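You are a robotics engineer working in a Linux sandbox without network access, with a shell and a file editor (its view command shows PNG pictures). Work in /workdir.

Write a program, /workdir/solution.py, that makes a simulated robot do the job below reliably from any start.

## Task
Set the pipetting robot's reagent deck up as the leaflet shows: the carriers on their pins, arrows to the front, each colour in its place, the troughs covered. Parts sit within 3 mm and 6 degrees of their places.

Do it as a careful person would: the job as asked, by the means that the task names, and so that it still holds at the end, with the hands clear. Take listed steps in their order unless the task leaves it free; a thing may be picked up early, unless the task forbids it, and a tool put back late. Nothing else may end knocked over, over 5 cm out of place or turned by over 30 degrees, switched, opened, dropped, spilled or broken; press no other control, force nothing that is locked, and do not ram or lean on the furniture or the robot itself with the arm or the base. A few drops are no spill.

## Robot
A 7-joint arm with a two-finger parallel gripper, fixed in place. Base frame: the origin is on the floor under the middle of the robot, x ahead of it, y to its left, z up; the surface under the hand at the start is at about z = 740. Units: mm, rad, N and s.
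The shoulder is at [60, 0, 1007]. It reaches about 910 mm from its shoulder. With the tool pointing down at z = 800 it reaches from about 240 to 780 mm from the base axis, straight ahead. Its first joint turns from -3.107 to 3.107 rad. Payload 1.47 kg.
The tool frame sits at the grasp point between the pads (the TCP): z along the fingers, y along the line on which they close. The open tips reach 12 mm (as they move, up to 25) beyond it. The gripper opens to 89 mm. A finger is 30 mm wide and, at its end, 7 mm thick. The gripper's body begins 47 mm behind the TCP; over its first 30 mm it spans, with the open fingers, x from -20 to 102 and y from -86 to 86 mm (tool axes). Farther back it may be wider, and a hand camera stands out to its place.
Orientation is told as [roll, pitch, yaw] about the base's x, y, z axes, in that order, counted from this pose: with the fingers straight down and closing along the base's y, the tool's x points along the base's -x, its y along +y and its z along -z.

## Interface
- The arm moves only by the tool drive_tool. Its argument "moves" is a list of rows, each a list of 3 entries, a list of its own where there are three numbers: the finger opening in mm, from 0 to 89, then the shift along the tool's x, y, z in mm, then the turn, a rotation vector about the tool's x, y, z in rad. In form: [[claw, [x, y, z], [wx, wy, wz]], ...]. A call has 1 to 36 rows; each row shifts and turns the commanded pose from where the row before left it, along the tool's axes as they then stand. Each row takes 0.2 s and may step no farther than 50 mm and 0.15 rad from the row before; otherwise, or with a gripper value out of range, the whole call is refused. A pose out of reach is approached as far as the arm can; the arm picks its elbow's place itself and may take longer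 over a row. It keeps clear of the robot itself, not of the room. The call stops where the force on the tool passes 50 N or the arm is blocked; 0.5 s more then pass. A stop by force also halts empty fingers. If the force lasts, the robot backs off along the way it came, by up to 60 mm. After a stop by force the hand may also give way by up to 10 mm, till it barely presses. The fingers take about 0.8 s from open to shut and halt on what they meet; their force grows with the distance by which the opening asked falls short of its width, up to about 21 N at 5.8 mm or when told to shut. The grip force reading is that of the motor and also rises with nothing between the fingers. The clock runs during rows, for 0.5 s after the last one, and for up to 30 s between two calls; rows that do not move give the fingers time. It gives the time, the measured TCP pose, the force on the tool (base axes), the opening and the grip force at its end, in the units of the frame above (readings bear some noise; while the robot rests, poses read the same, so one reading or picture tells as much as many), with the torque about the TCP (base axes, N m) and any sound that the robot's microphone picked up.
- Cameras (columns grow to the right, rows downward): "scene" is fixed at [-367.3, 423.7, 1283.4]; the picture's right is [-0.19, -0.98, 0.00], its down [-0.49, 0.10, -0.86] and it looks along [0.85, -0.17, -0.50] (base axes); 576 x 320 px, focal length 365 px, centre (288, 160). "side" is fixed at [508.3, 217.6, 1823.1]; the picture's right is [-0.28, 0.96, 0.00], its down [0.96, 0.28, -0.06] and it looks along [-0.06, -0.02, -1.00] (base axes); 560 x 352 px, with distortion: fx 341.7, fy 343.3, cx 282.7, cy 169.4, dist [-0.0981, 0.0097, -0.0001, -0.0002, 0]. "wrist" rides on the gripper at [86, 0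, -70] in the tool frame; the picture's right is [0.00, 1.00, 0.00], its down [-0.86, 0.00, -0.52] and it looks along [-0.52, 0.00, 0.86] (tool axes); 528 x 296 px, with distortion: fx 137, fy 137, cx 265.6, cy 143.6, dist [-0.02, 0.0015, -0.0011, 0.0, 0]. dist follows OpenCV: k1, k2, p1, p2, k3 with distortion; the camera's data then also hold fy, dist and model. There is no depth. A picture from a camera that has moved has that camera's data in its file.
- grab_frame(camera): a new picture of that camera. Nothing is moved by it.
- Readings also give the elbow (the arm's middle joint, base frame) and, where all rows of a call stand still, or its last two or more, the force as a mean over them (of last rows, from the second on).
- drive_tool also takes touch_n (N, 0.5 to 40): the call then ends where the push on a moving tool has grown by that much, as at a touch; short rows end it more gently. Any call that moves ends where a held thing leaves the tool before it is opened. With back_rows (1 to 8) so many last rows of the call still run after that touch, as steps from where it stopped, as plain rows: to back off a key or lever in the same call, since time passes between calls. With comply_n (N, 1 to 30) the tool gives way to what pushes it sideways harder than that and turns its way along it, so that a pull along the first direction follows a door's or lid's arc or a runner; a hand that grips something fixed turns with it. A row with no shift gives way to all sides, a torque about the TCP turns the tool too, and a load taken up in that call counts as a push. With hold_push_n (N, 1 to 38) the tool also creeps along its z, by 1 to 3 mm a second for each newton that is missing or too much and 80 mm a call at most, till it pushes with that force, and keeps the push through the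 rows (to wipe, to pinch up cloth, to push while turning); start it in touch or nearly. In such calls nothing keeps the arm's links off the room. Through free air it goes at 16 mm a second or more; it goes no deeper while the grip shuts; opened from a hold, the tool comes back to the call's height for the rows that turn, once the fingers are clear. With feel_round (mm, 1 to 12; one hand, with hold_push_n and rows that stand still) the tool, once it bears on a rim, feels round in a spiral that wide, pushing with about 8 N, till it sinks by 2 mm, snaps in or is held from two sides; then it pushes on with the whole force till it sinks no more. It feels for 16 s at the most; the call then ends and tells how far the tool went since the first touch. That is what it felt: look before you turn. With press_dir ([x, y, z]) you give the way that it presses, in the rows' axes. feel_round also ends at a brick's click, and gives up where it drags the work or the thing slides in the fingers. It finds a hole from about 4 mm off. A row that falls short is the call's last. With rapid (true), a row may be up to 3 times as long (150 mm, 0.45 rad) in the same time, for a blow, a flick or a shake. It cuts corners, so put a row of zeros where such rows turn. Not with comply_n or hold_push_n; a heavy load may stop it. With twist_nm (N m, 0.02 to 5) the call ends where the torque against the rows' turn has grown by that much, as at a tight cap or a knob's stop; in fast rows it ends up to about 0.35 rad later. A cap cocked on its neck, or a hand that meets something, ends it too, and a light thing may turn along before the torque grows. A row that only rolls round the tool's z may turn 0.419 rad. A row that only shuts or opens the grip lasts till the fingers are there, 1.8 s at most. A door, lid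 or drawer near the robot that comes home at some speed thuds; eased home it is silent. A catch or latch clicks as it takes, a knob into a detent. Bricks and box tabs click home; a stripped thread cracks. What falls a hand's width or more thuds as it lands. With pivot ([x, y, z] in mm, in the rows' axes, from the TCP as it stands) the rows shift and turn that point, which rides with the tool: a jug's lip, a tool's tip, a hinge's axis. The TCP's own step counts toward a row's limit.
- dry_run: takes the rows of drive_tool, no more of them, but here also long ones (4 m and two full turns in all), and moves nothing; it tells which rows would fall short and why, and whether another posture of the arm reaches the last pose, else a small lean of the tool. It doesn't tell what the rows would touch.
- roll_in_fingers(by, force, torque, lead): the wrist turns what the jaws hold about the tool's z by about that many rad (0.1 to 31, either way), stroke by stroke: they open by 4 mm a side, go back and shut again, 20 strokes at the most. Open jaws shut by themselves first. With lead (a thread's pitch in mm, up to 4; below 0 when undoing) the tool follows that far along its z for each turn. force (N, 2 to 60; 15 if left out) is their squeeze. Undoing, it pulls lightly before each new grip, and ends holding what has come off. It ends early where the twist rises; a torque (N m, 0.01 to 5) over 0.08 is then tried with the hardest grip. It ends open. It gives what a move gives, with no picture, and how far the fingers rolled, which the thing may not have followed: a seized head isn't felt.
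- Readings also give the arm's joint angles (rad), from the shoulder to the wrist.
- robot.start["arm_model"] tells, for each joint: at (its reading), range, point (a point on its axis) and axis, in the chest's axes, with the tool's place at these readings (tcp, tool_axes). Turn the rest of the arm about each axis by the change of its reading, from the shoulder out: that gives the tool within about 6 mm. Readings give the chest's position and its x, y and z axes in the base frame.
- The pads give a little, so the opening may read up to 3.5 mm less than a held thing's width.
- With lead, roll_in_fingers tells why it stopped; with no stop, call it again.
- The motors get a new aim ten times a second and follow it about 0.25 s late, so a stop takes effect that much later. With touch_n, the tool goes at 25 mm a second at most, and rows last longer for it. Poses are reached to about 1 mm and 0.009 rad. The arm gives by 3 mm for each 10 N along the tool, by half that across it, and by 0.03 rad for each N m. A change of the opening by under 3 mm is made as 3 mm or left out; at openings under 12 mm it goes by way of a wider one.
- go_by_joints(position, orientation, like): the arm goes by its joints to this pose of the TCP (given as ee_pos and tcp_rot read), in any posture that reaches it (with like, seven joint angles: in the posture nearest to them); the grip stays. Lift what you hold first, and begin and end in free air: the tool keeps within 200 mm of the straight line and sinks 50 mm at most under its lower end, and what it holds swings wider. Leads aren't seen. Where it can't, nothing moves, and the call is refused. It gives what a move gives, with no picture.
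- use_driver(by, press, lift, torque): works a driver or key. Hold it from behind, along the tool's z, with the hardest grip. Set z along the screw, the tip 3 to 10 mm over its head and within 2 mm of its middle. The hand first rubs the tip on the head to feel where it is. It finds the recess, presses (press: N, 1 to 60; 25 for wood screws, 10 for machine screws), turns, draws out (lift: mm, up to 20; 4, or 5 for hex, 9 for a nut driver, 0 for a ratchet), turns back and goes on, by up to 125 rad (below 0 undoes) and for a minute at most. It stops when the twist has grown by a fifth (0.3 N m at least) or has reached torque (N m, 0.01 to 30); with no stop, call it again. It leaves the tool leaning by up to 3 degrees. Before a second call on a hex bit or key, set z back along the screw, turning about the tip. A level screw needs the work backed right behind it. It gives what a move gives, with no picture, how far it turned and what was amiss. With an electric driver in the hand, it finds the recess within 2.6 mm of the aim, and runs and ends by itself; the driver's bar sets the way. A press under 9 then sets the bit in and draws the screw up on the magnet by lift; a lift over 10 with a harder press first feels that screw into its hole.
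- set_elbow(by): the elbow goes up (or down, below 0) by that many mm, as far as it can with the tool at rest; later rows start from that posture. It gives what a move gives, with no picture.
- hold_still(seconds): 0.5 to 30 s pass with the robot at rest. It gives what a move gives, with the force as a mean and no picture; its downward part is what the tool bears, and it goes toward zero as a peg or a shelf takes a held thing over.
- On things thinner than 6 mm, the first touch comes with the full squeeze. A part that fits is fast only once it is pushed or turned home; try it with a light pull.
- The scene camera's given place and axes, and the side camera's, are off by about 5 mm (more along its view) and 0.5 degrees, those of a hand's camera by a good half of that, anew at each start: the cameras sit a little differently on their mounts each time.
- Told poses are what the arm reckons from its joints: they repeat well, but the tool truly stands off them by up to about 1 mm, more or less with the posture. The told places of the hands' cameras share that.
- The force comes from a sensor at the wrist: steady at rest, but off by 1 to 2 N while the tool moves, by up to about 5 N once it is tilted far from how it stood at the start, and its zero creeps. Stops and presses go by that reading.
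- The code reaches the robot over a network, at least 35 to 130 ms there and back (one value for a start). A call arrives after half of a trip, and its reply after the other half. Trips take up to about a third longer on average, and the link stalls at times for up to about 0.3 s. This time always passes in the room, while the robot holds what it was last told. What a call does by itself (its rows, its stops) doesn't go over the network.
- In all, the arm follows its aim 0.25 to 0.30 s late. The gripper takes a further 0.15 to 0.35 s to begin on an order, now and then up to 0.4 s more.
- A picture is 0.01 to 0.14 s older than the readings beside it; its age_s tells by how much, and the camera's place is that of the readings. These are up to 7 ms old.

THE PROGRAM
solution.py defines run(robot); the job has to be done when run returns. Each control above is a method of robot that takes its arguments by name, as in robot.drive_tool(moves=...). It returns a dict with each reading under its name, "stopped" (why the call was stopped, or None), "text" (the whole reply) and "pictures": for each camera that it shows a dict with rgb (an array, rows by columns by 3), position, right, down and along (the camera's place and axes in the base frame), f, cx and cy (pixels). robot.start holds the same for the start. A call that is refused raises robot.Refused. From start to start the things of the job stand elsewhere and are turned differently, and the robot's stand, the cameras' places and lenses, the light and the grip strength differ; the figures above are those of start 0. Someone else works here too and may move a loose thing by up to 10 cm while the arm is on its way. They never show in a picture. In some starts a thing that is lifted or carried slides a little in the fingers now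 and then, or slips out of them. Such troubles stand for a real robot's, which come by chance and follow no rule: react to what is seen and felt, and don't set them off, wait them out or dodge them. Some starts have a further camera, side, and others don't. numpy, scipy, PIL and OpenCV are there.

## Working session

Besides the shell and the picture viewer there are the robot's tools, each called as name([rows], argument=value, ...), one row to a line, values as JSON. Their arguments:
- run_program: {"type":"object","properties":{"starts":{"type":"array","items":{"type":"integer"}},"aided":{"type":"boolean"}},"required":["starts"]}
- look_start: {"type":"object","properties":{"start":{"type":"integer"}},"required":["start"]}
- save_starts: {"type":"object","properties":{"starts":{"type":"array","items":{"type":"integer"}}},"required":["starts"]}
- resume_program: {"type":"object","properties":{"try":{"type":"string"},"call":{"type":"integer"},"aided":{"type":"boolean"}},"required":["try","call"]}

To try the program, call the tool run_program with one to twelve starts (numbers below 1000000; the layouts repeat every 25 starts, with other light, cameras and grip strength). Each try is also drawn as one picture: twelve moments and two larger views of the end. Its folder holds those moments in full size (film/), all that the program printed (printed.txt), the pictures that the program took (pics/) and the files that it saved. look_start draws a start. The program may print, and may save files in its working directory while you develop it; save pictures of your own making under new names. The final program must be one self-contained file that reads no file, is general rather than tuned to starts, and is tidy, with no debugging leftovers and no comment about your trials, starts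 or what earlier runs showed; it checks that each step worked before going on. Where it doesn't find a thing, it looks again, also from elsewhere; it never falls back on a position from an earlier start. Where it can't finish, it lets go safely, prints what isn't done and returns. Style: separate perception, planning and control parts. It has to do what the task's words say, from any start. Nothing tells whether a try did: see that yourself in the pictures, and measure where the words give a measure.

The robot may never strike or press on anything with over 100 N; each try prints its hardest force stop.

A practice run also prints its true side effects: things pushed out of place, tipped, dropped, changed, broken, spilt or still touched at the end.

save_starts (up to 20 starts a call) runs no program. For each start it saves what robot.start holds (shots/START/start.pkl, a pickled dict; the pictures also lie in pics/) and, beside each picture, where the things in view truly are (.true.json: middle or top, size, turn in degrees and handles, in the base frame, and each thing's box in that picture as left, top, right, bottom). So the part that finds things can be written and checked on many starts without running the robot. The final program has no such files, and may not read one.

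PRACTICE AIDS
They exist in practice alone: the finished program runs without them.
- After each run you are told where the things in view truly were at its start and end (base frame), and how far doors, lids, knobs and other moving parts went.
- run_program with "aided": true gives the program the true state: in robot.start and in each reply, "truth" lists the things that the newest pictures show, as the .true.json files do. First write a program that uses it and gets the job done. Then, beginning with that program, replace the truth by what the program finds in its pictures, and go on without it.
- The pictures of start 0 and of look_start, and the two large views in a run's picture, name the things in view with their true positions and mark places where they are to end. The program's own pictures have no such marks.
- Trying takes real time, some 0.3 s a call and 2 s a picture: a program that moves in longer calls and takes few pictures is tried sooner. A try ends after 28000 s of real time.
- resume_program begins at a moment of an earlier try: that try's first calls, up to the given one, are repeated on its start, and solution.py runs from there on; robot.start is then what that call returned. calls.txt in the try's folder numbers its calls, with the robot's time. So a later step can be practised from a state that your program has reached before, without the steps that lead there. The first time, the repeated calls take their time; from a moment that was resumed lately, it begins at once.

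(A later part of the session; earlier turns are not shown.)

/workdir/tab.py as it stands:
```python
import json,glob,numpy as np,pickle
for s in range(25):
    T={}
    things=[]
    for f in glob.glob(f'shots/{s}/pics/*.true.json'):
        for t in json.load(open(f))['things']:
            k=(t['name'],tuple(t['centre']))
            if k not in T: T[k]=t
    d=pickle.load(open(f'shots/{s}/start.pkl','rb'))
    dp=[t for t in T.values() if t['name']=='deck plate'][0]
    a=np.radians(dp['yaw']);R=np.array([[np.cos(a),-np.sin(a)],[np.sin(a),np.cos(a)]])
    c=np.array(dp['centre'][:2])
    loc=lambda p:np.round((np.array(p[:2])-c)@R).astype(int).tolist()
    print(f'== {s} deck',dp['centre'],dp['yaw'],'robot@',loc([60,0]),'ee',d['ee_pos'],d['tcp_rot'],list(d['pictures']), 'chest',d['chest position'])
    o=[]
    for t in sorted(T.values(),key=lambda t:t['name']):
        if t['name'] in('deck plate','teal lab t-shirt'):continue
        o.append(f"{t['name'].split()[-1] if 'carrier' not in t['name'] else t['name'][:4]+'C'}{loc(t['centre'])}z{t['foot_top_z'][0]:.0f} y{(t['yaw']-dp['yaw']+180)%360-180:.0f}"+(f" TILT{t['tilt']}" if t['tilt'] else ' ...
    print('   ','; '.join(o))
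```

```bash
cd /workdir && ls -la . src runs && cat src/a_head.py src/b_geom.py
```

```text
.:
total 92
drwxr-xr-x  8 agent agent  4096 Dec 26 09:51 .
drwxr-xr-x 22 root  root   4096 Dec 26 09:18 ..
-rw-r--r--  1 agent agent  1132 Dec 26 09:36 c22.pkl
-rw-r--r--  1 agent agent  2031 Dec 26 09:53 col.py
-rw-r--r--  1 agent agent  1002 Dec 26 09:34 dv.py
-rw-r--r--  1 agent agent  2234 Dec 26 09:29 exlib.py
-rw-r--r--  1 agent agent  1498 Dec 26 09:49 k1.py
-rw-r--r--  1 agent agent  1462 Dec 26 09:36 m1.py
-rw-r--r--  1 agent agent  3241 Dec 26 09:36 m2.py
-rw-r--r--  1 agent agent  4281 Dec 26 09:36 meas.py
drwxr-xr-x  2 agent agent  4096 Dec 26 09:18 pics
drwxr-xr-x 21 agent agent  4096 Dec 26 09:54 runs
drwxr-xr-x 27 agent agent  4096 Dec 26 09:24 shots
-rw-r--r--  1 agent agent 12993 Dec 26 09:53 solution.py
drwxr-xr-x  2 agent agent  4096 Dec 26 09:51 src
drwxr-xr-x  3 agent agent  4096 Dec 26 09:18 start0
-rw-r--r--  1 agent agent  1098 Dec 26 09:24 tab.py
drwxr-xr-x  2 agent agent  4096 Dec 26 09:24 v

runs:
total 84
drwxr-xr-x 21 agent agent 4096 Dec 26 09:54 .
drwxr-xr-x  8 agent agent 4096 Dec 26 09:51 ..
drwxr-xr-x  3 agent agent 4096 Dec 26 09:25 003_start1
drwxr-xr-x  4 agent agent 4096 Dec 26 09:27 004_start2
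drwxr-xr-x  4 agent agent 4096 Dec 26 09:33 005_start22
drwxr-xr-x  4 agent agent 4096 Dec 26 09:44 006_start22
drwxr-xr-x  4 agent agent 4096 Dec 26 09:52 007_start101
drwxr-xr-x  4 agent agent 4096 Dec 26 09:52 007_start105
drwxr-xr-x  4 agent agent 4096 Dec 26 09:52 007_start117
drwxr-xr-x  4 agent agent 4096 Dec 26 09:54 008_start100
drwxr-xr-x  4 agent agent 4096 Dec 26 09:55 008_start102
drwxr-xr-x  4 agent agent 4096 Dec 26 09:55 008_start104
drwxr-xr-x  4 agent agent 4096 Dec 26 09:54 008_start106
drwxr-xr-x  4 agent agent 4096 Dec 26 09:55 008_start107
drwxr-xr-x  4 agent agent 4096 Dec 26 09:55 008_start109
drwxr-xr-x  4 agent agent 4096 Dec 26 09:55 008_start111
drwxr-xr-x  4 agent agent 4096 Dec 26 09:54 008_start112
drwxr-xr-x  4 agent agent 4096 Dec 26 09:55 008_start115
drwxr-xr-x  4 agent agent 4096 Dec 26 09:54 008_start116
drwxr-xr-x  4 agent agent 4096 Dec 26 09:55 008_start121
drwxr-xr-x  4 agent agent 4096 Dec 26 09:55 008_start123

src:
total 24
drwxr-xr-x 2 agent agent 4096 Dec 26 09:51 .
drwxr-xr-x 8 agent agent 4096 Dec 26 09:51 ..
-rw-r--r-- 1 agent agent  695 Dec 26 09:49 a_head.py
-rw-r--r-- 1 agent agent 3566 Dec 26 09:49 b_geom.py
-rw-r--r-- 1 agent agent 4044 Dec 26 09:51 d_body.py
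-rw-r--r-- 1 agent agent 2657 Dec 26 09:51 g_control.py
"""Set up the pipetting robot's reagent deck as its leaflet shows.

The hand camera is calibrated on the deck plate and surveys the bench.  Then each
part in turn is looked at closely, gripped, measured again in the fingers, lowered
into its place under force watch and checked.  A part that lies on its side, upside
down or at the edge of reach is first set down on a free spot and gripped anew.

Sections: geometry, the kit, the robot's body, perception, planning, control, the job.
Units are mm, rad and N.  Poses are 4 x 4 matrices in the robot's base frame.
"""
import itertools
from dataclasses import dataclass

import cv2
import numpy as np
from scipy.spatial.transform import Rotation


# ======================================================================== geometry

X, Y, Z = np.eye(3)


def pose(place=(0, 0, 0), turn=(0, 0, 0)):
    """The pose with this origin and this rotation (a vector or a matrix)."""
    turn = np.asarray(turn, float)
    out = np.eye(4)
    out[:3, :3] = turn if turn.ndim == 2 else cv2.Rodrigues(turn)[0]
    out[:3, 3] = place
    return out


def spin(vector):
    return pose(turn=vector)


def inverse(T):
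    return pose(-T[:3, :3].T @ T[:3, 3], T[:3, :3].T)


def carry(T, points):
    return np.asarray(points, float) @ T[:3, :3].T + T[:3, 3]


def shifted(T, by):
    return pose(by) @ T


def turn_between(A, B):
    """The rotation vector, in the base's axes, that turns pose A into pose B."""
    return Rotation.from_matrix(B[:3, :3] @ A[:3, :3].T).as_rotvec()


def blend(A, B, share):
    turn = spin(share * turn_between(A, B))[:3, :3]
    return pose(A[:3, 3] + share * (B[:3, 3] - A[:3, 3]), turn @ A[:3, :3])


def norm(vectors):
    return np.linalg.norm(vectors, axis=-1)


def unit(vectors):
    return vectors / (norm(vectors)[..., None] + 1e-12)


def distance(A, B):
    return norm(A[:3, 3] - B[:3, 3])


def wrap(angle):
    return (angle + np.pi) % (2 * np.pi) - np.pi


def tilt(T):
    """The angle between a pose's z axis and the vertical."""
    return np.arccos(np.clip(T[2, 2], -1, 1))


class Solid:
    """A box, or a cylinder about its own z, with the given half sizes."""

    def __init__(self, frame, half, is_round=False):
        self.frame, self.half, self.is_round = frame, np.asarray(half, float), is_round
        self.radius = norm(self.half)

    @classmethod
    def between(cls, xs, ys, zs, is_round=False):
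        spans = np.array([xs, ys, zs], float)
        return cls(pose(spans.mean(1)), abs(spans[:, 1] - spans[:, 0]) / 2, is_round)

    def moved(self, T):
        return Solid(T @ self.frame, self.half, self.is_round)

    def local(self, points):
        return (points - self.frame[:3, 3]) @ self.frame[:3, :3]

    def gap(self, points):
        """The signed distance of points from the surface."""
        q = abs(self.local(points))
        if self.is_round:
            q = np.stack([norm(q[..., :2]), q[..., 2]], -1) - self.half[1:]
        else:
            q = q - self.half
        return norm(np.maximum(q, 0)) + np.minimum(q.max(-1), 0)

    def hides(self, points, eye, margin=0.0):
        """Whether the solid, grown by the margin, lies between the eye and each point."""
        start, half = self.local(eye), self.half + margin
        ray = self.local(points) - start + 1e-9
        ends = np.sort([(-half - start) / ray, (half - start) / ray], axis=0)
        enter, leave = ends[0].max(-1), ends[1].min(-1)
        if self.is_round:
            a, b = (ray[..., :2] ** 2).sum(-1), ray[..., :2] @ start[:2]
            square = b * b - a * (start[:2] @ start[:2] - half[0] ** 2)
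            root = np.sqrt(np.maximum(square, 0))
            enter, leave = np.maximum(enter, (-b - root) / a), np.minimum(leave, (-b + root) / a)
        return (enter < leave) & (enter < 1) & (leave > 0)

    def surface(self, step):
        """Points that cover the surface, about a step apart."""
        ticks = [np.linspace(-1, 1, int(np.ceil(2 * h / step)) + 1) for h in self.half]
        grid = np.stack(np.meshgrid(*ticks), -1).reshape(-1, 3)
        grid = grid[abs(grid).max(1) == 1]
        if self.is_round:
            grid[:, :2] = unit(grid[:, :2]) * abs(grid[:, :2]).max(1, keepdims=True)
        return carry(self.frame, grid * self.half)
```

```bash
cd /workdir && cat src/d_body.py src/g_control.py col.py dv.py meas.py
```

```text
# ================================================================ the robot's body

FULL_OPENING = 89.0
FINGERS_DOWN = np.diag([-1.0, 1.0, -1.0])


def tip_reach(opening):
    """How far the fingertips stand out beyond the TCP; they swing on 55 mm links."""
    return np.sqrt(55.0 ** 2 - (opening / 2 - 9) ** 2) - 30


def finger_solids(opening):
    face, tip = opening / 2, tip_reach(opening)
    links = [(15.5, 0, 8, tip - 18, tip), (15.5, 0, 13, tip - 36, tip - 18),
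             (15.5, 2, 23, tip - 52, tip - 36), (11, 0, 42, -95, tip - 50)]
    return [Solid.between((-x, x), (side * (face + y0), side * (face + y1)), (z0, z1))
            for side in (-1, 1) for x, y0, y1, z0, z1 in links]


HAND_SOLIDS = [Solid.between((-22, 22), (-53, 53), (-77, -45)),
               Solid.between((-60, 38), (-53, 53), (-150, -77)),
               Solid.between((-46, 46), (-46, 46), (-290, -150), True)]
CAMERA_SOLIDS = [Solid.between((72, 120), (-16, 16), (-106, -58)),
                 Solid.between((38, 80), (-8, 8), (-132, -80))]


def tool_pose(place, heading, lean=0.0):
    """Fingers down with the camera toward the heading, then leant about the closing line.

    A lean above zero brings the fingertips toward the camera's side.
    """
    return pose(place, (spin(Z * (heading + np.pi)) @ pose(turn=FINGERS_DOWN) @ spin(Y * lean))[:3, :3])


class Kinematics:
    """The arm in its plain posture: elbow up, in the plane of shoulder and wrist."""

    FREE = [0, 1, 3, 4, 5, 6]

    def __init__(self, start):
        model = start["arm_model"]
        chest = pose(start["chest position"], np.transpose(start["chest axes"]))
        self.at, self.limits = np.array(model["at"]), np.array(model["range"])
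        self.points = carry(chest, model["point"])
        self.axes = unit(np.array(model["axis"]) @ chest[:3, :3].T)
        self.tool = chest @ pose(model["tcp"], np.transpose(model["tool_axes"]))
        self.shoulder = self.points[0]

    def forward(self, joints):
        """Tool poses, and the joints' points and axes, for rows of joint angles."""
        T = np.tile(np.eye(4), (len(joints), 1, 1))
        points, axes = [], []
        for point, axis, angle in zip(self.points, self.axes, (joints - self.at).T):
            points.append(T[:, :3, :3] @ point + T[:, :3, 3])
            axes.append(T[:, :3, :3] @ axis)
            link = np.tile(np.eye(4), (len(joints), 1, 1))
            link[:, :3, :3] = Rotation.from_rotvec(angle[:, None] * axis).as_matrix()
            link[:, :3, 3] = point - link[:, :3, :3] @ point
            T = T @ link
        return T @ self.tool, np.stack(points, 1), np.stack(axes, 1)

    def solve(self, goals):
        """Joint angles for tool poses, and whether each is reached with room to spare."""
        goals = np.asarray(goals)
        wrist = goals[:, :3, 3] - 250 * goals[:, :3, 2] - self.shoulder
        bearing = np.arctan2(wrist[:, 1], wrist[:, 0])
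        closing = np.arctan2(-goals[:, 0, 1], goals[:, 1, 1])
        joints = np.tile([0, 0.1, 0, 2.0, 0, 1.1, 0], (len(goals), 1))
        joints[:, 0], joints[:, 6] = bearing, wrap(bearing - closing - np.pi)
        for _ in range(25):
            T, points, axes = self.forward(joints)
            turn = Rotation.from_matrix(goals[:, :3, :3] @ T[:, :3, :3].transpose(0, 2, 1))
            miss = np.hstack([(goals - T)[:, :3, 3] / 300, turn.as_rotvec()])
            if abs(miss).max() < 1e-3:
                break
            slope = np.dstack([np.cross(axes, T[:, None, :3, 3] - points) / 300, axes])[:, self.FREE]
            step = np.linalg.solve(slope @ slope.transpose(0, 2, 1) + 2e-3 * np.eye(6),
                                   slope @ miss[..., None])[..., 0]
            joints[:, self.FREE] += step / np.maximum(1, abs(step).max(1, keepdims=True) / 0.5)
        joints[:, 6] = wrap(joints[:, 6])
        inside = (joints > self.limits[:, 0] + 0.1) & (joints < self.limits[:, 1] - 0.08)
        bent = joints[:, 3] > 0.65
        return joints, (abs(miss).max(1) < 5e-3) & inside.all(1) & bent


# ========================================================================= control

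class Arm:
    """Moves the tool along straight lines and keeps track of the commanded pose."""

    def __init__(self, robot):
        self.robot, self.reading = robot, robot.start
        self.claw, self.aim = FULL_OPENING, self.pose

    @property
    def pose(self):
        turn = Rotation.from_euler("xyz", self.reading["tcp_rot"]).as_matrix()
        return pose(self.reading["ee_pos"], turn @ FINGERS_DOWN)

    @property
    def opening(self):
        return self.reading["gripper_width"]

    @property
    def joints(self):
        return np.array(self.reading["joint angles"])

    def follow(self, path, step=40.0, **guard):
        """Go through the poses of a path; tell whether the last one was reached."""
        poses = [self.aim]
        for goal in path:
            start = poses[-1]
            count = int(max(distance(start, goal) / step, norm(turn_between(start, goal)) / 0.13)) + 1
            poses += [blend(start, goal, (i + 1) / count) for i in range(count)]
        poses.append(poses[-1])
        for first in range(0, len(poses) - 1, 36):
            if not self._drive(poses[first:first + 37], guard):
                return False
        return True

    def _drive(self, poses, guard):
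        steps = [inverse(a) @ b for a, b in zip(poses, poses[1:])]
        rows = [[self.claw, s[:3, 3].tolist(), turn_between(np.eye(4), s).tolist()] for s in steps]
        self.reading = self.robot.drive_tool(moves=rows, **guard)
        now, goal = self.pose, poses[-1]
        arrived = (self.reading["stopped"] is None and distance(now, goal) < 4
                   and norm(turn_between(now, goal)) < 0.03)
        trust = min(1.0, 0.25 + distance(poses[0], goal) / 300) if arrived else 1.0
        self.aim = blend(goal, now, trust)
        return arrived

    def set_opening(self, opening):
        self.claw = float(np.clip(opening, 0, FULL_OPENING))
        self.reading = self.robot.drive_tool(moves=[[self.claw, [0, 0, 0], [0, 0, 0]]] * 3)

    def take_posture(self, goal, joints):
        """Go to a pose by the joints, in the posture nearest to the given one."""
        angles = Rotation.from_matrix(goal[:3, :3] @ FINGERS_DOWN).as_euler("xyz")
        try:
            self.reading = self.robot.go_by_joints(
                position=goal[:3, 3].tolist(), orientation=angles.tolist(), like=joints.tolist())
        except self.robot.Refused:
            return False
        self.aim = self.pose
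        return True

    def picture(self, camera="wrist"):
        return self.robot.grab_frame(camera=camera)["pictures"][camera]

import pickle
def run(robot):
    arm=Arm(robot);K=Kinematics(robot.start);log=[]
    d=[t for t in robot.start['truth'] if t['name']=='deck plate'][0]
    D=pose((*d['centre'][:2],0),Z*np.radians(d['yaw']));fw=np.radians(d['yaw'])+np.pi/2
    truth={}
    def snap(tag):
        r=robot.grab_frame(camera='wrist')
        for t in r['truth']: truth[(t['name'],tuple(t['centre']))]=t
        log.append(dict(tag=tag,pic=dict(r['pictures']['wrist']),T=arm.pose,w=arm.opening,j=arm.joints))
    p=arm.pose[:3,3]-K.shoulder;az=np.arctan2(p[1],p[0])
    T=tool_pose((60+400*np.cos(az),400*np.sin(az),1060),az)
    arm.follow([shifted(arm.aim,Z*(1060-arm.aim[2,3]))])
    arm.take_posture(T,K.solve([T])[0][0]);snap('high')
    pd=D[:3,3]-K.shoulder;side=np.sign(wrap(np.arctan2(pd[1],pd[0])-fw)) or 1
    for x,y,z,h,lean in [(0,0,900,0,0),(0,-10,850,0,.3),(0,0,860,-1.5*side,0),(0,0,860,1.5*side,0),(0,0,880,2.5*side,-.25),(-260,0,920,0,0),(-380,30,920,0,.3),(-340,0,920,1.4,.2),(-130,-90,920,0,0),(150,-100,920,0,0),(220,10,920,0,.15),(340,-90,920,0,0),(350,130,930,0,.35),(350,60,920,-1.4,.2)]:
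        p=carry(D,(x,y,z))-K.shoulder;r=norm(p[:2])
        for rm in range(760,560,-20):
            q=p.copy();q[:2]*=np.clip(r,250,rm)/r
            T=tool_pose(q+K.shoulder,fw+h,lean);j,ok=K.solve([T])
            if ok[0] and j[0,3]>.9:break
        if not ok[0]: print('skip',x,y,h);continue
        path=[T]
        if abs(j[0,6]-arm.joints[6])>2:
            q=(T[:3,3]+arm.aim[:3,3])/2;a=np.arctan2(q[1],q[0]-60)
            path=[tool_pose(q,a-(j[0,6]+arm.joints[6])/2),T]
        if not arm.follow(path): print('short',x,y,h,arm.reading['stopped'])
        snap((x,y,z,h,lean));log[-1]['dj']=arm.joints-j[0];log[-1]['err']=arm.pose[:3,3]-T[:3,3]
    if 0:
        for k in range(4):
            arm.follow([T]);print(arm.pose[:3,3]-T[:3,3],turn_between(T,arm.pose))
    pickle.dump(dict(log=log,truth=list(truth.values()),start={k:(dict(v) if k=='pictures' else v) for k,v in dict(robot.start).items()}),open('log.pkl','wb'))
import cv2,numpy as np,pickle
from scipy.spatial.transform import Rotation as Rot
def proj(pic,P):
    Rm=np.array([pic['right'],pic['down'],pic['along']])
    q=(P-pic['position'])@Rm.T
    x,y=q[...,0]/q[...,2],q[...,1]/q[...,2]
    k1,k2,p1,p2,k3=pic.get('dist',[0]*5)
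    r=x*x+y*y;g=1+k1*r+k2*r*r+k3*r**3
    return np.stack([pic['f']*(x*g+2*p1*x*y+p2*(r+2*x*x))+pic['cx'],pic.get('fy',pic['f'])*(y*g+p1*(r+2*y*y)+2*p2*x*y)+pic['cy']],-1)
def rect(pic,c,yaw,z,hx,hy,s=5,grid=10):
    xs=np.arange(-hx*s,hx*s+1)/s;ys=-np.arange(-hy*s,hy*s+1)/s
    X,Y=np.meshgrid(xs,ys);a=np.radians(yaw)
    P=np.stack([c[0]+X*np.cos(a)-Y*np.sin(a),c[1]+X*np.sin(a)+Y*np.cos(a),X*0+z],-1)
    uv=proj(pic,P).astype(np.float32)
    im=cv2.remap(pic['rgb'][...,::-1].copy(),uv[...,0],uv[...,1],cv2.INTER_CUBIC)
    for x in range(-(hx//grid)*grid,hx+1,grid):
        for y in range(-(hy//grid)*grid,hy+1,grid):
            cv2.circle(im,(int((x+hx)*s),int((hy-y)*s)),2 if x and y else 3,(0,0,255),-1)
    return im
"""dev only: measure dimensions by multi-view edge fitting"""
import cv2,numpy as np,pickle
from scipy.spatial.transform import Rotation as Rot
from scipy.ndimage import map_coordinates
from scipy.optimize import least_squares
def rv(w): return cv2.Rodrigues(np.asarray(w,float))[0]
class V:
    def __init__(s,pic):
        s.pic=pic;s.img=pic['rgb'].astype(np.float32)
        s.R=np.array([pic['right'],pic['down'],pic['along']]);u,_,vt=np.linalg.svd(s.R);s.R=u@vt
        s.p=np.array(pic['position'])
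        s.mask=np.ones(s.img.shape[:2],np.uint8)
        for poly in ([(195,157),(216,157),(222,180),(216,230),(100,296),(60,296),(100,250),(150,200),(170,190)],[(314,157),(335,157),(360,190),(380,200),(430,250),(470,296),(430,296),(314,230),(308,180)],[(130,226),(400,226),(430,296),(100,296)]):
            cv2.fillPoly(s.mask,[np.array(poly)],0)
        s.mask=cv2.erode(s.mask,np.ones((9,9)),borderValue=0)
    def pose(s,c): return rv(c[3:6])@s.R, s.p+s.R.T@c[:3]
    def proj(s,P,c):
        R,p=s.pose(c);q=(P-p)@R.T;pic=s.pic
        z=np.maximum(q[...,2],1)
        x,y=q[...,0]/z,q[...,1]/z
        k1,k2,p1,p2,k3=pic['dist'];r=np.minimum(x*x+y*y,8);g=1+k1*r+k2*r*r
        ex=c[6:] if len(c)>6 else (0,0,0,0)
        f=1+ex[2]/100;g=g+ex[3]/100*r
        return np.stack([pic['f']*f*(x*g+2*p1*x*y+p2*(r+2*x*x))+pic['cx']+ex[0],pic['fy']*f*(y*g+p1*(r+2*y*y)+2*p2*x*y)+pic['cy']+ex[1]],-1)
def rect(cx,cy,w,h,z,inset=3,n=14,top=True,hole=False):
    P=[];T=[];N=[]
    for (ax,sg) in ((0,1),(0,-1),(1,1),(1,-1)):
        L=(h,w)[ax]/2-inset;t=np.linspace(-L,L,n);p=np.zeros((n,3));p[:,ax]=sg*(w,h)[ax]/2;p[:,1-ax]=t
        P.append(p+[cx,cy,z]);T.append(np.tile(np.eye(3)[1-ax],(n,1)));N.append(np.tile(np.eye(3)[ax]*sg*(-1 if hole else 1),(n,1)))
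    P,T,N=map(np.vstack,(P,T,N));return np.hstack([P,T,N,np.full((len(P),1),0 if top else 1)])
def circ(cx,cy,d,z,n=20,top=True,hole=False):
    a=np.arange(n)*2*np.pi/n;u=np.stack([np.cos(a),np.sin(a),0*a],1)
    return np.hstack([u*d/2+[cx,cy,z],np.stack([-u[:,1],u[:,0],0*a],1),u*(-1 if hole else 1),np.full((n,1),0 if top else 1)])
def place(E,x,y,yaw):
    R=rv([0,0,np.radians(yaw)]);return np.hstack([E[:,:3]@R.T+[x,y,0],E[:,3:6]@R.T,E[:,6:9]@R.T,E[:,9:]])
def find(v,uv,n,rng):
    t=np.arange(-rng-1,rng+1.01,.25);tg=np.stack([-n[:,1],n[:,0]],1)
    prof=0
    for o in(-1,0,1):
        q=uv[:,None]+t[None,:,None]*n[:,None]+o*tg[:,None]
        prof=prof+np.stack([map_coordinates(v.img[...,k],[q[...,1],q[...,0]],order=1) for k in range(3)],-1)/3
    g=np.linalg.norm(prof[:,6:]-prof[:,:-6],axis=2);tt=t[3:-3]
    w=g*np.exp(-.5*(tt/(rng*.9))**2)
    pk=np.zeros_like(g,bool);pk[:,1:-1]=(g[:,1:-1]>=g[:,2:])&(g[:,1:-1]>g[:,:-2])
    i=np.clip(np.argmax(w*pk,1),1,len(tt)-2);r=np.arange(len(i))
    a,b,c=g[r,i-1],g[r,i],g[r,i+1]
    d=tt[i]+.25*np.clip(.5*(a-c)/np.minimum(a-2*b+c,-1e-6),-1,1)
    return d,b*pk[r,i]
def solve(views,model,x0,calib=None,sched=(5,3,2,1.5,1.5),maxd=260,free=None,minv=10):
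    names=list(x0);x=np.array([x0[k] for k in names],float)
    nc=0 if calib is not None else (free or 6)
    x=np.r_[x,np.zeros(nc)]
    un=lambda x:(dict(zip(names,x)),calib if calib is not None else x[len(names):])
    xs=x.copy()
    for rng in sched:
        p,c=un(x);E=model(p);obs=[]
        for v in views:
            cp=v.pose(c)[1];uv=v.proj(E[:,:3],c);tg=v.proj(E[:,:3]+.3*E[:,3:6],c)-uv
            ln=np.linalg.norm(tg,axis=1);tg/=ln[:,None]+1e-9;n=np.stack([tg[:,1],-tg[:,0]],1)
            d=cp-E[:,:3];dist=np.linalg.norm(d,axis=1)
            ok=(uv>3).all(1)&(uv<[524,292]).all(1)&(dist<maxd)&((E[:,9]==0)|((d*E[:,6:9]).sum(1)>.2*dist))
            ok[ok]&=v.mask[uv[ok,1].astype(int),uv[ok,0].astype(int)]>0
            i=np.where(ok)[0]
            if len(i)<3:continue
            o,s=find(v,uv[i],n[i],rng);k=s>minv
            obs.append((v,i[k],uv[i][k]+o[k,None]*n[i][k],n[i][k]))
        def res(x):
            p,c=un(x);E=model(p)
            return np.concatenate([((v.proj(E[i,:3],c)-u)*n).sum(1) for v,i,u,n in obs]+[(x-xs)*.01])
        r=least_squares(res,x,loss='cauchy',f_scale=rng/4,x_scale='jac',max_nfev=15);x=r.x
    p,c=un(x);f=r.fun
    print('n',len(f),'mad',np.round(1.48*np.median(abs(f)),3),{k:round(float(v),2) for k,v in p.items()})
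    return p,c,obs
```

```bash
cd /workdir && python tab.py | head -420; ls runs/008_start100 runs/008_start100/pics | head -60
```

```text
== 0 deck [421.0, 251.0, 761.0] -45.0 robot@ [-78, -433] ee [262.4, 407.8, 1091.1] [0.0, 0.0, 0.0] ['scene', 'wrist', 'side'] chest [-0.1, 0.1, 1006.9]
    board[0, -16]z740 y0; vial[387, 1]z748 y13; vial[272, 224]z740 y-3; vial[59, -140]z748 y108; vial[418, 81]z740 y-143; rack[358, 83]z748 y165; trough[173, 57]z748 y-90; trough[235, 69]z748 y0; tip C[-198, 0]z748 y0; trouC[-365, 0]z748 y0; lid[388, -74]z748 y173; lid[180, -40]z748 y85; cup[339, 168]z740 y-107; vialC[-263, 1]z748 y0
== 1 deck [475.0, 380.0, 761.0] -90.0 robot@ [380, -415] ee [417.8, 159.2, 1059.1] [0.0, -0.002, 0.002] ['scene', 'wrist', 'side'] chest [0.2, -0.1, 1007.0]
    board[0, -15]z740 y0; peg[540, -66]z746 y0; vial[174, -139]z748 y53; vial[107, -178]z740 y84; vial[439, -20]z736 y-93 TILT89; vial[359, -161]z740 y-106; rack[282, 222]z740 y73; trough[188, 56]z748 y-103; trough[292, 69]z748 y78; tip C[-198, 0]z748 y0; trouC[-381, -17]z748 y177; lid[380, 167]z740 y-78; lid[242, -58]z748 y-56; cup[275, -171]z740 y-38; vialC[-287, 0]z748 y0
== 2 deck [421.0, 322.0, 761.0] -45.0 robot@ [-28, -483] ee [451.2, 252.9, 1074.6] [-0.002, 0.0, 0.005] ['scene', 'wrist', 'side'] chest [-0.0, 0.1, 1007.0]
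    board[0, -16]z740 y0; leaflet[35, 286]z740 y-2; vial[240, -72]z748 y140; vial[88, -161]z740 y121; vial[400, 1]z748 y98; vial[302, -145]z748 y-177; rack[337, 140]z740 y46 TILT9; trough[163, 87]z748 y-24; trough[235, 69]z748 y0; tip C[-198, 0]z748 y0; trouC[-389, 48]z748 y-11; lid[175, -23]z748 y0; lid[244, -5]z748 y-67; cup[325, 59]z748 y-13; vialC[-280, 4]z748 y14
== 3 deck [409.0, 384.0, 761.0] -46.0 robot@ [34, -518] ee [461.7, 32.3, 1052.0] [-0.001, 0.0, -0.002] ['scene', 'wrist', 'side'] chest [-0.1, 0.0, 1007.0]
    peg[544, -90]z746 y1; peg[543, -42]z746 y1; vial[46, -140]z748 y134; vial[297, 183]z740 y-171; vial[220, -34]z748 y-26; vial[106, -126]z748 y-42; rack[400, -61]z748 y175; trough[176, 70]z748 y0; trough[236, 70]z748 y0; tip C[-198, 1]z748 y0; trouC[-364, 1]z748 y0; lid[410, 21]z748 y28; lid[394, 97]z748 y75; cup[276, 3]z748 y6; vialC[-286, 1]z748 y0
== 4 deck [456.0, 286.0, 761.0] -45.0 robot@ [-78, -482] ee [409.9, 205.1, 1082.6] [0.002, 0.0, 0.002] ['scene', 'wrist', 'side'] chest [0.0, -0.0, 1007.0]
    board[-1, -15]z740 y0; leaflet[1, 257]z740 y-2; vial[266, 240]z740 y-68; vial[249, 11]z748 y52; vial[90, -173]z740 y115; vial[249, 156]z740 y-113; rack[325, 70]z748 y0; trough[163, 88]z748 y-173; trough[235, 71]z748 y0; tip C[-198, 0]z748 y0; trouC[-381, 4]z748 y167; lid[293, -11]z748 y3; lid[267, -163]z739 y-173 TILT13; cup[391, -134]z748 y110; vialC[-287, 0]z748 y0
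== 5 deck [375.0, 380.0, 761.0] -90.0 robot@ [380, -315] ee [457.8, 69.7, 987.6] [0.0, 0.0, 0.0] ['scene', 'wrist', 'side'] chest [-0.2, 0.0, 1007.1]
    peg[540, -66]z746 y0; peg[540, -114]z746 y0; vial[159, -17]z748 y119; vial[17, -163]z740 y-97; vial[380, 14]z748 y-131; vial[219, -180]z740 y-160; rack[287, 187]z740 y-49; trough[177, 85]z748 y6; trough[235, 70]z748 y0; tip C[-198, 0]z748 y0; trouC[-365, 0]z748 y0; lid[406, 76]z748 y-14; lid[357, -60]z748 y173; cup[299, -35]z748 y-66; vialC[-287, 0]z748 y0
== 6 deck [425.0, 330.0, 761.0] -90.0 robot@ [330, -365] ee [437.3, 306.6, 1007.5] [0.0, 0.0, 0.0] ['scene', 'wrist', 'side'] chest [0.0, 0.1, 1007.1]
    board[0, -15]z740 y0; leaflet[9, 269]z740 y5; vial[356, -129]z748 y34; vial[214, 128]z740 y-19; vial[377, -81]z748 y-118; vial[393, -174]z740 y29; rack[285, 278]z740 y7; trough[175, 70]z748 y0; trough[287, 75]z748 y93; tip C[-212, 34]z748 y-172; trouC[-365, 0]z748 y0; lid[408, 44]z748 y-40; lid[174, -162]z740 y-90 TILT3; cup[193, -66]z748 y66; vialC[-287, 0]z748 y0
== 7 deck [425.0, -70.0, 761.0] -90.0 robot@ [-70, -365] ee [399.9, 67.4, 1057.2] [0.0, 0.0, 0.0] ['scene', 'wrist', 'side'] chest [0.0, -0.0, 1006.9]
    board[0, -15]z740 y0; leaflet[29, 245]z740 y0; vial[256, 5]z748 y62; vial[419, 5]z740 y-25; vial[223, -173]z740 y-125; vial[302, 109]z748 y-8; rack[424, 76]z740 y156 TILT11; trough[175, 70]z748 y0; trough[243, 81]z748 y-112; tip C[-198, 0]z748 y0; trouC[-365, 0]z748 y0; lid[110, -145]z748 y110; lid[300, 234]z740 y141; cup[404, -53]z748 y96; vialC[-287, 0]z748 y0
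== 8 deck [385.0, 357.0, 761.0] -45.0 robot@ [23, -482] ee [197.8, 433.5, 1002.4] [0.0, 0.0, 0.0] ['scene', 'wrist', 'side'] chest [-0.2, 0.0, 1007.0]
    board[1, -15]z740 y0; leaflet[-22, 282]z740 y-3; vial[98, -161]z740 y-113; vial[305, -59]z748 y170; vial[264, 163]z740 y-124; vial[421, -86]z740 y132; rack[376, 44]z748 y88; trough[175, 71]z748 y0; trough[235, 70]z748 y0; tip C[-203, 32]z748 y173; trouC[-365, 0]z748 y0; lid[358, 161]z740 y77; lid[299, 95]z748 y-129; cup[301, 238]z740 y57; vialC[-287, 0]z748 y0
== 9 deck [491.0, 251.0, 761.0] -45.0 robot@ [-127, -482] ee [443.4, 132.2, 1019.5] [0.0, 0.0, 0.002] ['scene', 'wrist', 'side'] chest [-0.2, 0.2, 1007.0]
    board[1, -15]z740 y0; leaflet[-6, 274]z740 y3; vial[407, -103]z748 y112; vial[289, 149]z740 y-126; vial[356, -136]z748 y54; vial[242, -148]z748 y-95; rack[298, 81]z748 y-63; trough[175, 71]z748 y0; trough[235, 70]z748 y0; tip C[-210, 36]z748 y-8; trouC[-371, 27]z748 y-7; lid[170, -163]z737 y98 TILT44; lid[303, -59]z748 y100; cup[387, 40]z748 y-71; vialC[-286, 1]z748 y0
== 10 deck [385.0, 286.0, 761.0] -45.0 robot@ [-28, -432] ee [265.6, 419.5, 1021.7] [0.0, 0.0, 0.0] ['scene', 'wrist', 'side'] chest [-0.1, 0.1, 1007.1]
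    board[0, -14]z740 y0; leaflet[-19, 286]z740 y-3; vial[392, -79]z748 y22; vial[371, -141]z748 y-46; vial[278, -15]z748 y-162; vial[326, -173]z740 y-14; rack[305, 195]z740 y-59; trough[157, 79]z748 y-6; trough[235, 71]z748 y0; tip C[-198, 0]z748 y0; trouC[-379, 18]z748 y-6; lid[398, 70]z748 y42; lid[178, -23]z748 y-105; cup[366, -13]z748 y-174; vialC[-287, 0]z748 y0
== 11 deck [456.0, 286.0, 761.0] -45.0 robot@ [-78, -482] ee [234.9, 306.7, 1090.7] [0.0, 0.0, 0.0] ['scene', 'wrist', 'side'] chest [0.1, 0.1, 1007.0]
    board[-1, -15]z740 y0; vial[32, -128]z748 y-140; vial[373, -43]z748 y49; vial[375, 216]z740 y5; vial[347, 74]z748 y-65; rack[373, -136]z748 y30; trough[175, 70]z748 y0; trough[235, 71]z748 y0; tip C[-170, 25]z748 y3; trouC[-365, 0]z748 y0; lid[200, -59]z748 y-168; lid[265, -32]z748 y3; cup[286, -170]z739 y168 TILT15; vialC[-287, 0]z748 y0
== 12 deck [491.0, 322.0, 761.0] -45.0 robot@ [-77, -532] ee [444.3, -130.1, 997.8] [0.0, 0.0, 0.0] ['scene', 'wrist', 'side'] chest [0.1, -0.2, 1007.0]
    peg[541, -114]z746 y0; peg[541, -66]z746 y0; vial[400, 100]z748 y17; vial[140, -143]z748 y-121; vial[401, 29]z748 y88; vial[353, -179]z740 y158; rack[337, 144]z740 y39 TILT8; trough[176, 70]z748 y0; trough[258, 70]z748 y159; tip C[-198, 0]z748 y0; trouC[-390, 21]z748 y174; lid[5, -156]z739 y-180 TILT17; lid[322, -22]z748 y-121; cup[430, -55]z738 y35 TILT15; vialC[-286, 1]z748 y0
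== 13 deck [425.0, -170.0, 761.0] -90.0 robot@ [-170, -365] ee [160.2, -410.4, 992.5] [0.0, 0.0, 0.0] ['scene', 'wrist', 'side'] chest [0.1, 0.0, 1006.9]
    peg[540, -114]z746 y0; peg[540, -66]z746 y0; vial[404, 76]z748 y-34; vial[93, -171]z740 y-84; vial[404, -114]z748 y58; vial[248, -178]z740 y58; rack[370, 175]z740 y154; trough[175, 70]z748 y0; trough[286, 72]z748 y179; tip C[-191, 39]z748 y2; trouC[-365, 0]z748 y0; lid[201, -23]z748 y68; lid[280, -7]z748 y-51; cup[379, -54]z748 y3; vialC[-287, 0]z748 y0
== 14 deck [491.0, 180.0, 761.0] -45.0 robot@ [-177, -432] ee [441.0, -155.0, 1041.4] [0.002, 0.0, 0.0] ['scene', 'wrist', 'side'] chest [-0.0, 0.1, 1007.3]
    board[0, -14]z740 y0; vial[182, -81]z748 y32; vial[403, 24]z748 y-1; vial[343, -50]z748 y-175; vial[154, -181]z740 y-29; rack[284, 177]z740 y-96; trough[175, 71]z748 y0; trough[235, 71]z748 y0; tip C[-194, 28]z748 y167; trouC[-365, 0]z748 y0; lid[280, -24]z748 y-150; lid[66, -146]z748 y-116; cup[357, -94]z748 y-180; vialC[-286, 1]z748 y0
== 15 deck [456.0, 216.0, 761.0] -45.0 robot@ [-127, -433] ee [428.6, -174.1, 1052.5] [0.0, 0.0, -0.002] ['scene', 'wrist', 'side'] chest [-0.2, 0.1, 1007.0]
    peg[540, -115]z746 y0; vial[241, 220]z740 y1; vial[228, 167]z740 y-56; vial[29, -136]z748 y-161; vial[285, -177]z740 y-109; rack[407, -16]z748 y-67; trough[175, 69]z748 y0; trough[308, 86]z748 y77; tip C[-198, 0]z748 y0; trouC[-394, 49]z748 y-171; lid[400, 64]z748 y60; lid[309, 165]z740 y102; cup[292, -67]z748 y-66; vialC[-287, 0]z748 y0
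== 16 deck [491.0, 251.0, 761.0] -45.0 robot@ [-127, -482] ee [427.0, -194.0, 1005.9] [0.0, 0.0, 0.0] ['scene', 'wrist', 'side'] chest [0.2, 0.1, 1007.1]
    peg[540, -113]z746 y0; vial[92, -174]z740 y-89; vial[375, 182]z740 y-34; vial[339, -148]z748 y43; vial[329, -69]z748 y15; rack[408, -22]z748 y93; trough[175, 71]z748 y0; trough[235, 70]z748 y0; tip C[-198, 0]z748 y0; trouC[-365, 0]z748 y0; lid[263, -27]z748 y-131; lid[420, -91]z738 y-43 TILT16; cup[430, 85]z738 y-72 TILT15; vialC[-286, 1]z748 y0
== 17 deck [421.0, 392.0, 761.0] -45.0 robot@ [22, -532] ee [461.2, 38.1, 1071.9] [0.0, -0.002, 0.0] ['scene', 'wrist', 'side'] chest [-0.1, -0.1, 1007.0]
    peg[540, -114]z746 y0; peg[540, -66]z746 y0; vial[-89, -175]z740 y-110; vial[155, -86]z748 y-139; vial[236, -27]z748 y-54; vial[76, -158]z740 y-179; rack[296, 256]z740 y69; trough[175, 70]z748 y0; trough[279, 71]z748 y26; tip C[-198, 0]z748 y0; trouC[-444, 6]z740 y-7 TILT180; lid[351, 77]z748 y35; lid[368, -23]z748 y-132; cup[271, -170]z738 y-74 TILT15; vialC[-296, 44]z748 y170
== 18 deck [425.0, -170.0, 761.0] -90.0 robot@ [-170, -365] ee [399.6, -330.2, 1076.7] [0.0, 0.0, 0.002] ['scene', 'wrist', 'side'] chest [-0.1, 0.0, 1006.9]
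    board[0, -15]z740 y0; leaflet[31, 254]z740 y-6; vial[142, -169]z740 y-78; vial[160, -9]z748 y9; vial[328, -147]z748 y125; vial[346, 64]z748 y-29; rack[368, 187]z740 y-177; trough[175, 70]z748 y0; trough[235, 70]z748 y0; tip C[-198, 0]z748 y0; trouC[-365, 0]z748 y0; lid[417, 62]z738 y-69 TILT16; lid[423, -45]z739 y-92 TILT13; cup[402, -141]z748 y-162; vialC[-287, 0]z748 y0
== 19 deck [421.0, 322.0, 761.0] -45.0 robot@ [-28, -483] ee [450.9, 286.5, 1015.4] [-0.004, 0.0, 0.0] ['scene', 'wrist', 'side'] chest [-0.1, -0.0, 1007.0]
    board[0, -16]z740 y0; leaflet[21, 271]z740 y-9; vial[295, 81]z748 y-126; vial[252, 18]z748 y2; vial[287, 11]z748 y-64; vial[406, -85]z748 y-79; rack[384, 76]z748 y-137; trough[175, 81]z748 y-105; trough[235, 69]z748 y0; tip C[-198, 0]z748 y0; trouC[-365, 0]z748 y0; lid[197, -57]z748 y29; lid[332, 179]z740 y-132; cup[313, -173]z738 y-145 TILT14; vialC[-287, 0]z748 y0
== 20 deck [491.0, 180.0, 761.0] -45.0 robot@ [-177, -432] ee [368.7, 386.6, 1098.0] [-0.002, -0.002, 0.0] ['scene', 'wrist', 'side'] chest [-0.0, -0.1, 1007.1]
    leaflet[21, 261]z740 y-2; vial[74, -175]z740 y122; vial[374, -22]z748 y-141; vial[367, -128]z748 y-46; vial[420, -100]z740 y9; rack[352, 109]z748 y-5; trough[175, 71]z748 y0; trough[235, 71]z748 y0; tip C[-198, 0]z748 y0; trouC[-365, 0]z748 y0; lid[150, -157]z738 y-50 TILT17; lid[265, -49]z748 y57; cup[175, -40]z748 y41; vialC[-287, 0]z748 y0
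== 21 deck [425.0, -120.0, 761.0] -90.0 robot@ [-120, -365] ee [359.4, -291.4, 1091.7] [0.0, -0.001, 0.0] ['scene', 'wrist', 'side'] chest [0.0, 0.2, 1007.1]
    board[0, -15]z740 y0; vial[217, -16]z748 y-25; vial[358, -159]z740 y119; vial[439, -21]z738 y-90 TILT89; vial[119, -173]z740 y-72; rack[383, 91]z748 y6; trough[175, 70]z748 y0; trough[235, 70]z748 y0; tip C[-198, 0]z748 y0; trouC[-392, 38]z748 y-154; lid[265, -55]z748 y165; lid[300, 138]z737 y-110 TILT35; cup[361, -27]z748 y-75; vialC[-287, 0]z748 y0
== 22 deck [425.0, -70.0, 761.0] -90.0 robot@ [-70, -365] ee [454.8, -88.6, 1011.2] [0.0, -0.002, 0.002] ['scene', 'wrist', 'side'] chest [0.2, 0.2, 1007.1]
    board[0, -15]z740 y0; leaflet[15, 261]z740 y-3; vial[365, -102]z748 y164; vial[116, -174]z740 y47; vial[272, -142]z748 y80; vial[75, -173]z740 y-151; rack[298, 215]z740 y-58; trough[175, 70]z748 y0; trough[312, 78]z748 y6; tip C[-198, 0]z748 y0; trouC[-365, 0]z748 y0; lid[396, 27]z748 y-89; lid[260, -46]z748 y59; cup[400, 106]z748 y-161; vialC[-287, 0]z748 y0
== 23 deck [425.0, 230.0, 761.0] -90.0 robot@ [230, -365] ee [477.8, 86.7, 998.8] [0.0, 0.0, 0.0] ['scene', 'wrist', 'side'] chest [-0.0, -0.0, 1006.9]
    board[0, -15]z740 y0; leaflet[12, 266]z740 y9; vial[282, -175]z740 y56; vial[-106, -180]z740 y-177; vial[403, -144]z748 y-20; vial[98, -175]z740 y124; rack[286, 261]z740 y127; trough[153, 65]z748 y-176; trough[235, 70]z748 y0; tip C[-198, 0]z748 y0; trouC[-406, 46]z748 y-178; lid[408, -48]z748 y-29; lid[235, -23]z748 y0; cup[161, -168]z737 y55 TILT16; vialC[-287, 0]z748 y0
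== 24 deck [456.0, 216.0, 761.0] -45.0 robot@ [-127, -433] ee [255.1, 428.9, 1049.8] [0.0, 0.0, 0.0] ['scene', 'wrist', 'side'] chest [-0.1, -0.0, 1007.1]
    board[0, -16]z740 y0; vial[259, -76]z748 y15; vial[274, 69]z748 y22; vial[375, 117]z748 y35; vial[332, 54]z748 y53; rack[419, 69]z740 y-87 TILT15; trough[175, 69]z748 y0; trough[226, 61]z748 y21; tip C[-198, 0]z748 y0; trouC[-382, -13]z748 y27; lid[175, -23]z748 y0; lid[122, -146]z748 y-127; cup[359, -119]z748 y0; vialC[-287, 0]z748 y0
runs/008_start100:
calls.txt
film
film.png
log.pkl
pics
printed.txt
solution.py

runs/008_start100/pics:
000_scene.json
000_scene.png
000_side.json
000_side.png
000_wrist.json
000_wrist.png
003_wrist.json
003_wrist.png
006_wrist.json
006_wrist.png
008_wrist.json
008_wrist.png
010_wrist.json
010_wrist.png
013_wrist.json
013_wrist.png
015_wrist.json
015_wrist.png
018_wrist.json
018_wrist.png
020_wrist.json
020_wrist.png
022_wrist.json
022_wrist.png
025_wrist.json
025_wrist.png
027_wrist.json
027_wrist.png
029_wrist.json
029_wrist.png
032_wrist.json
032_wrist.png
034_wrist.json
034_wrist.png
037_wrist.json
037_wrist.png
```

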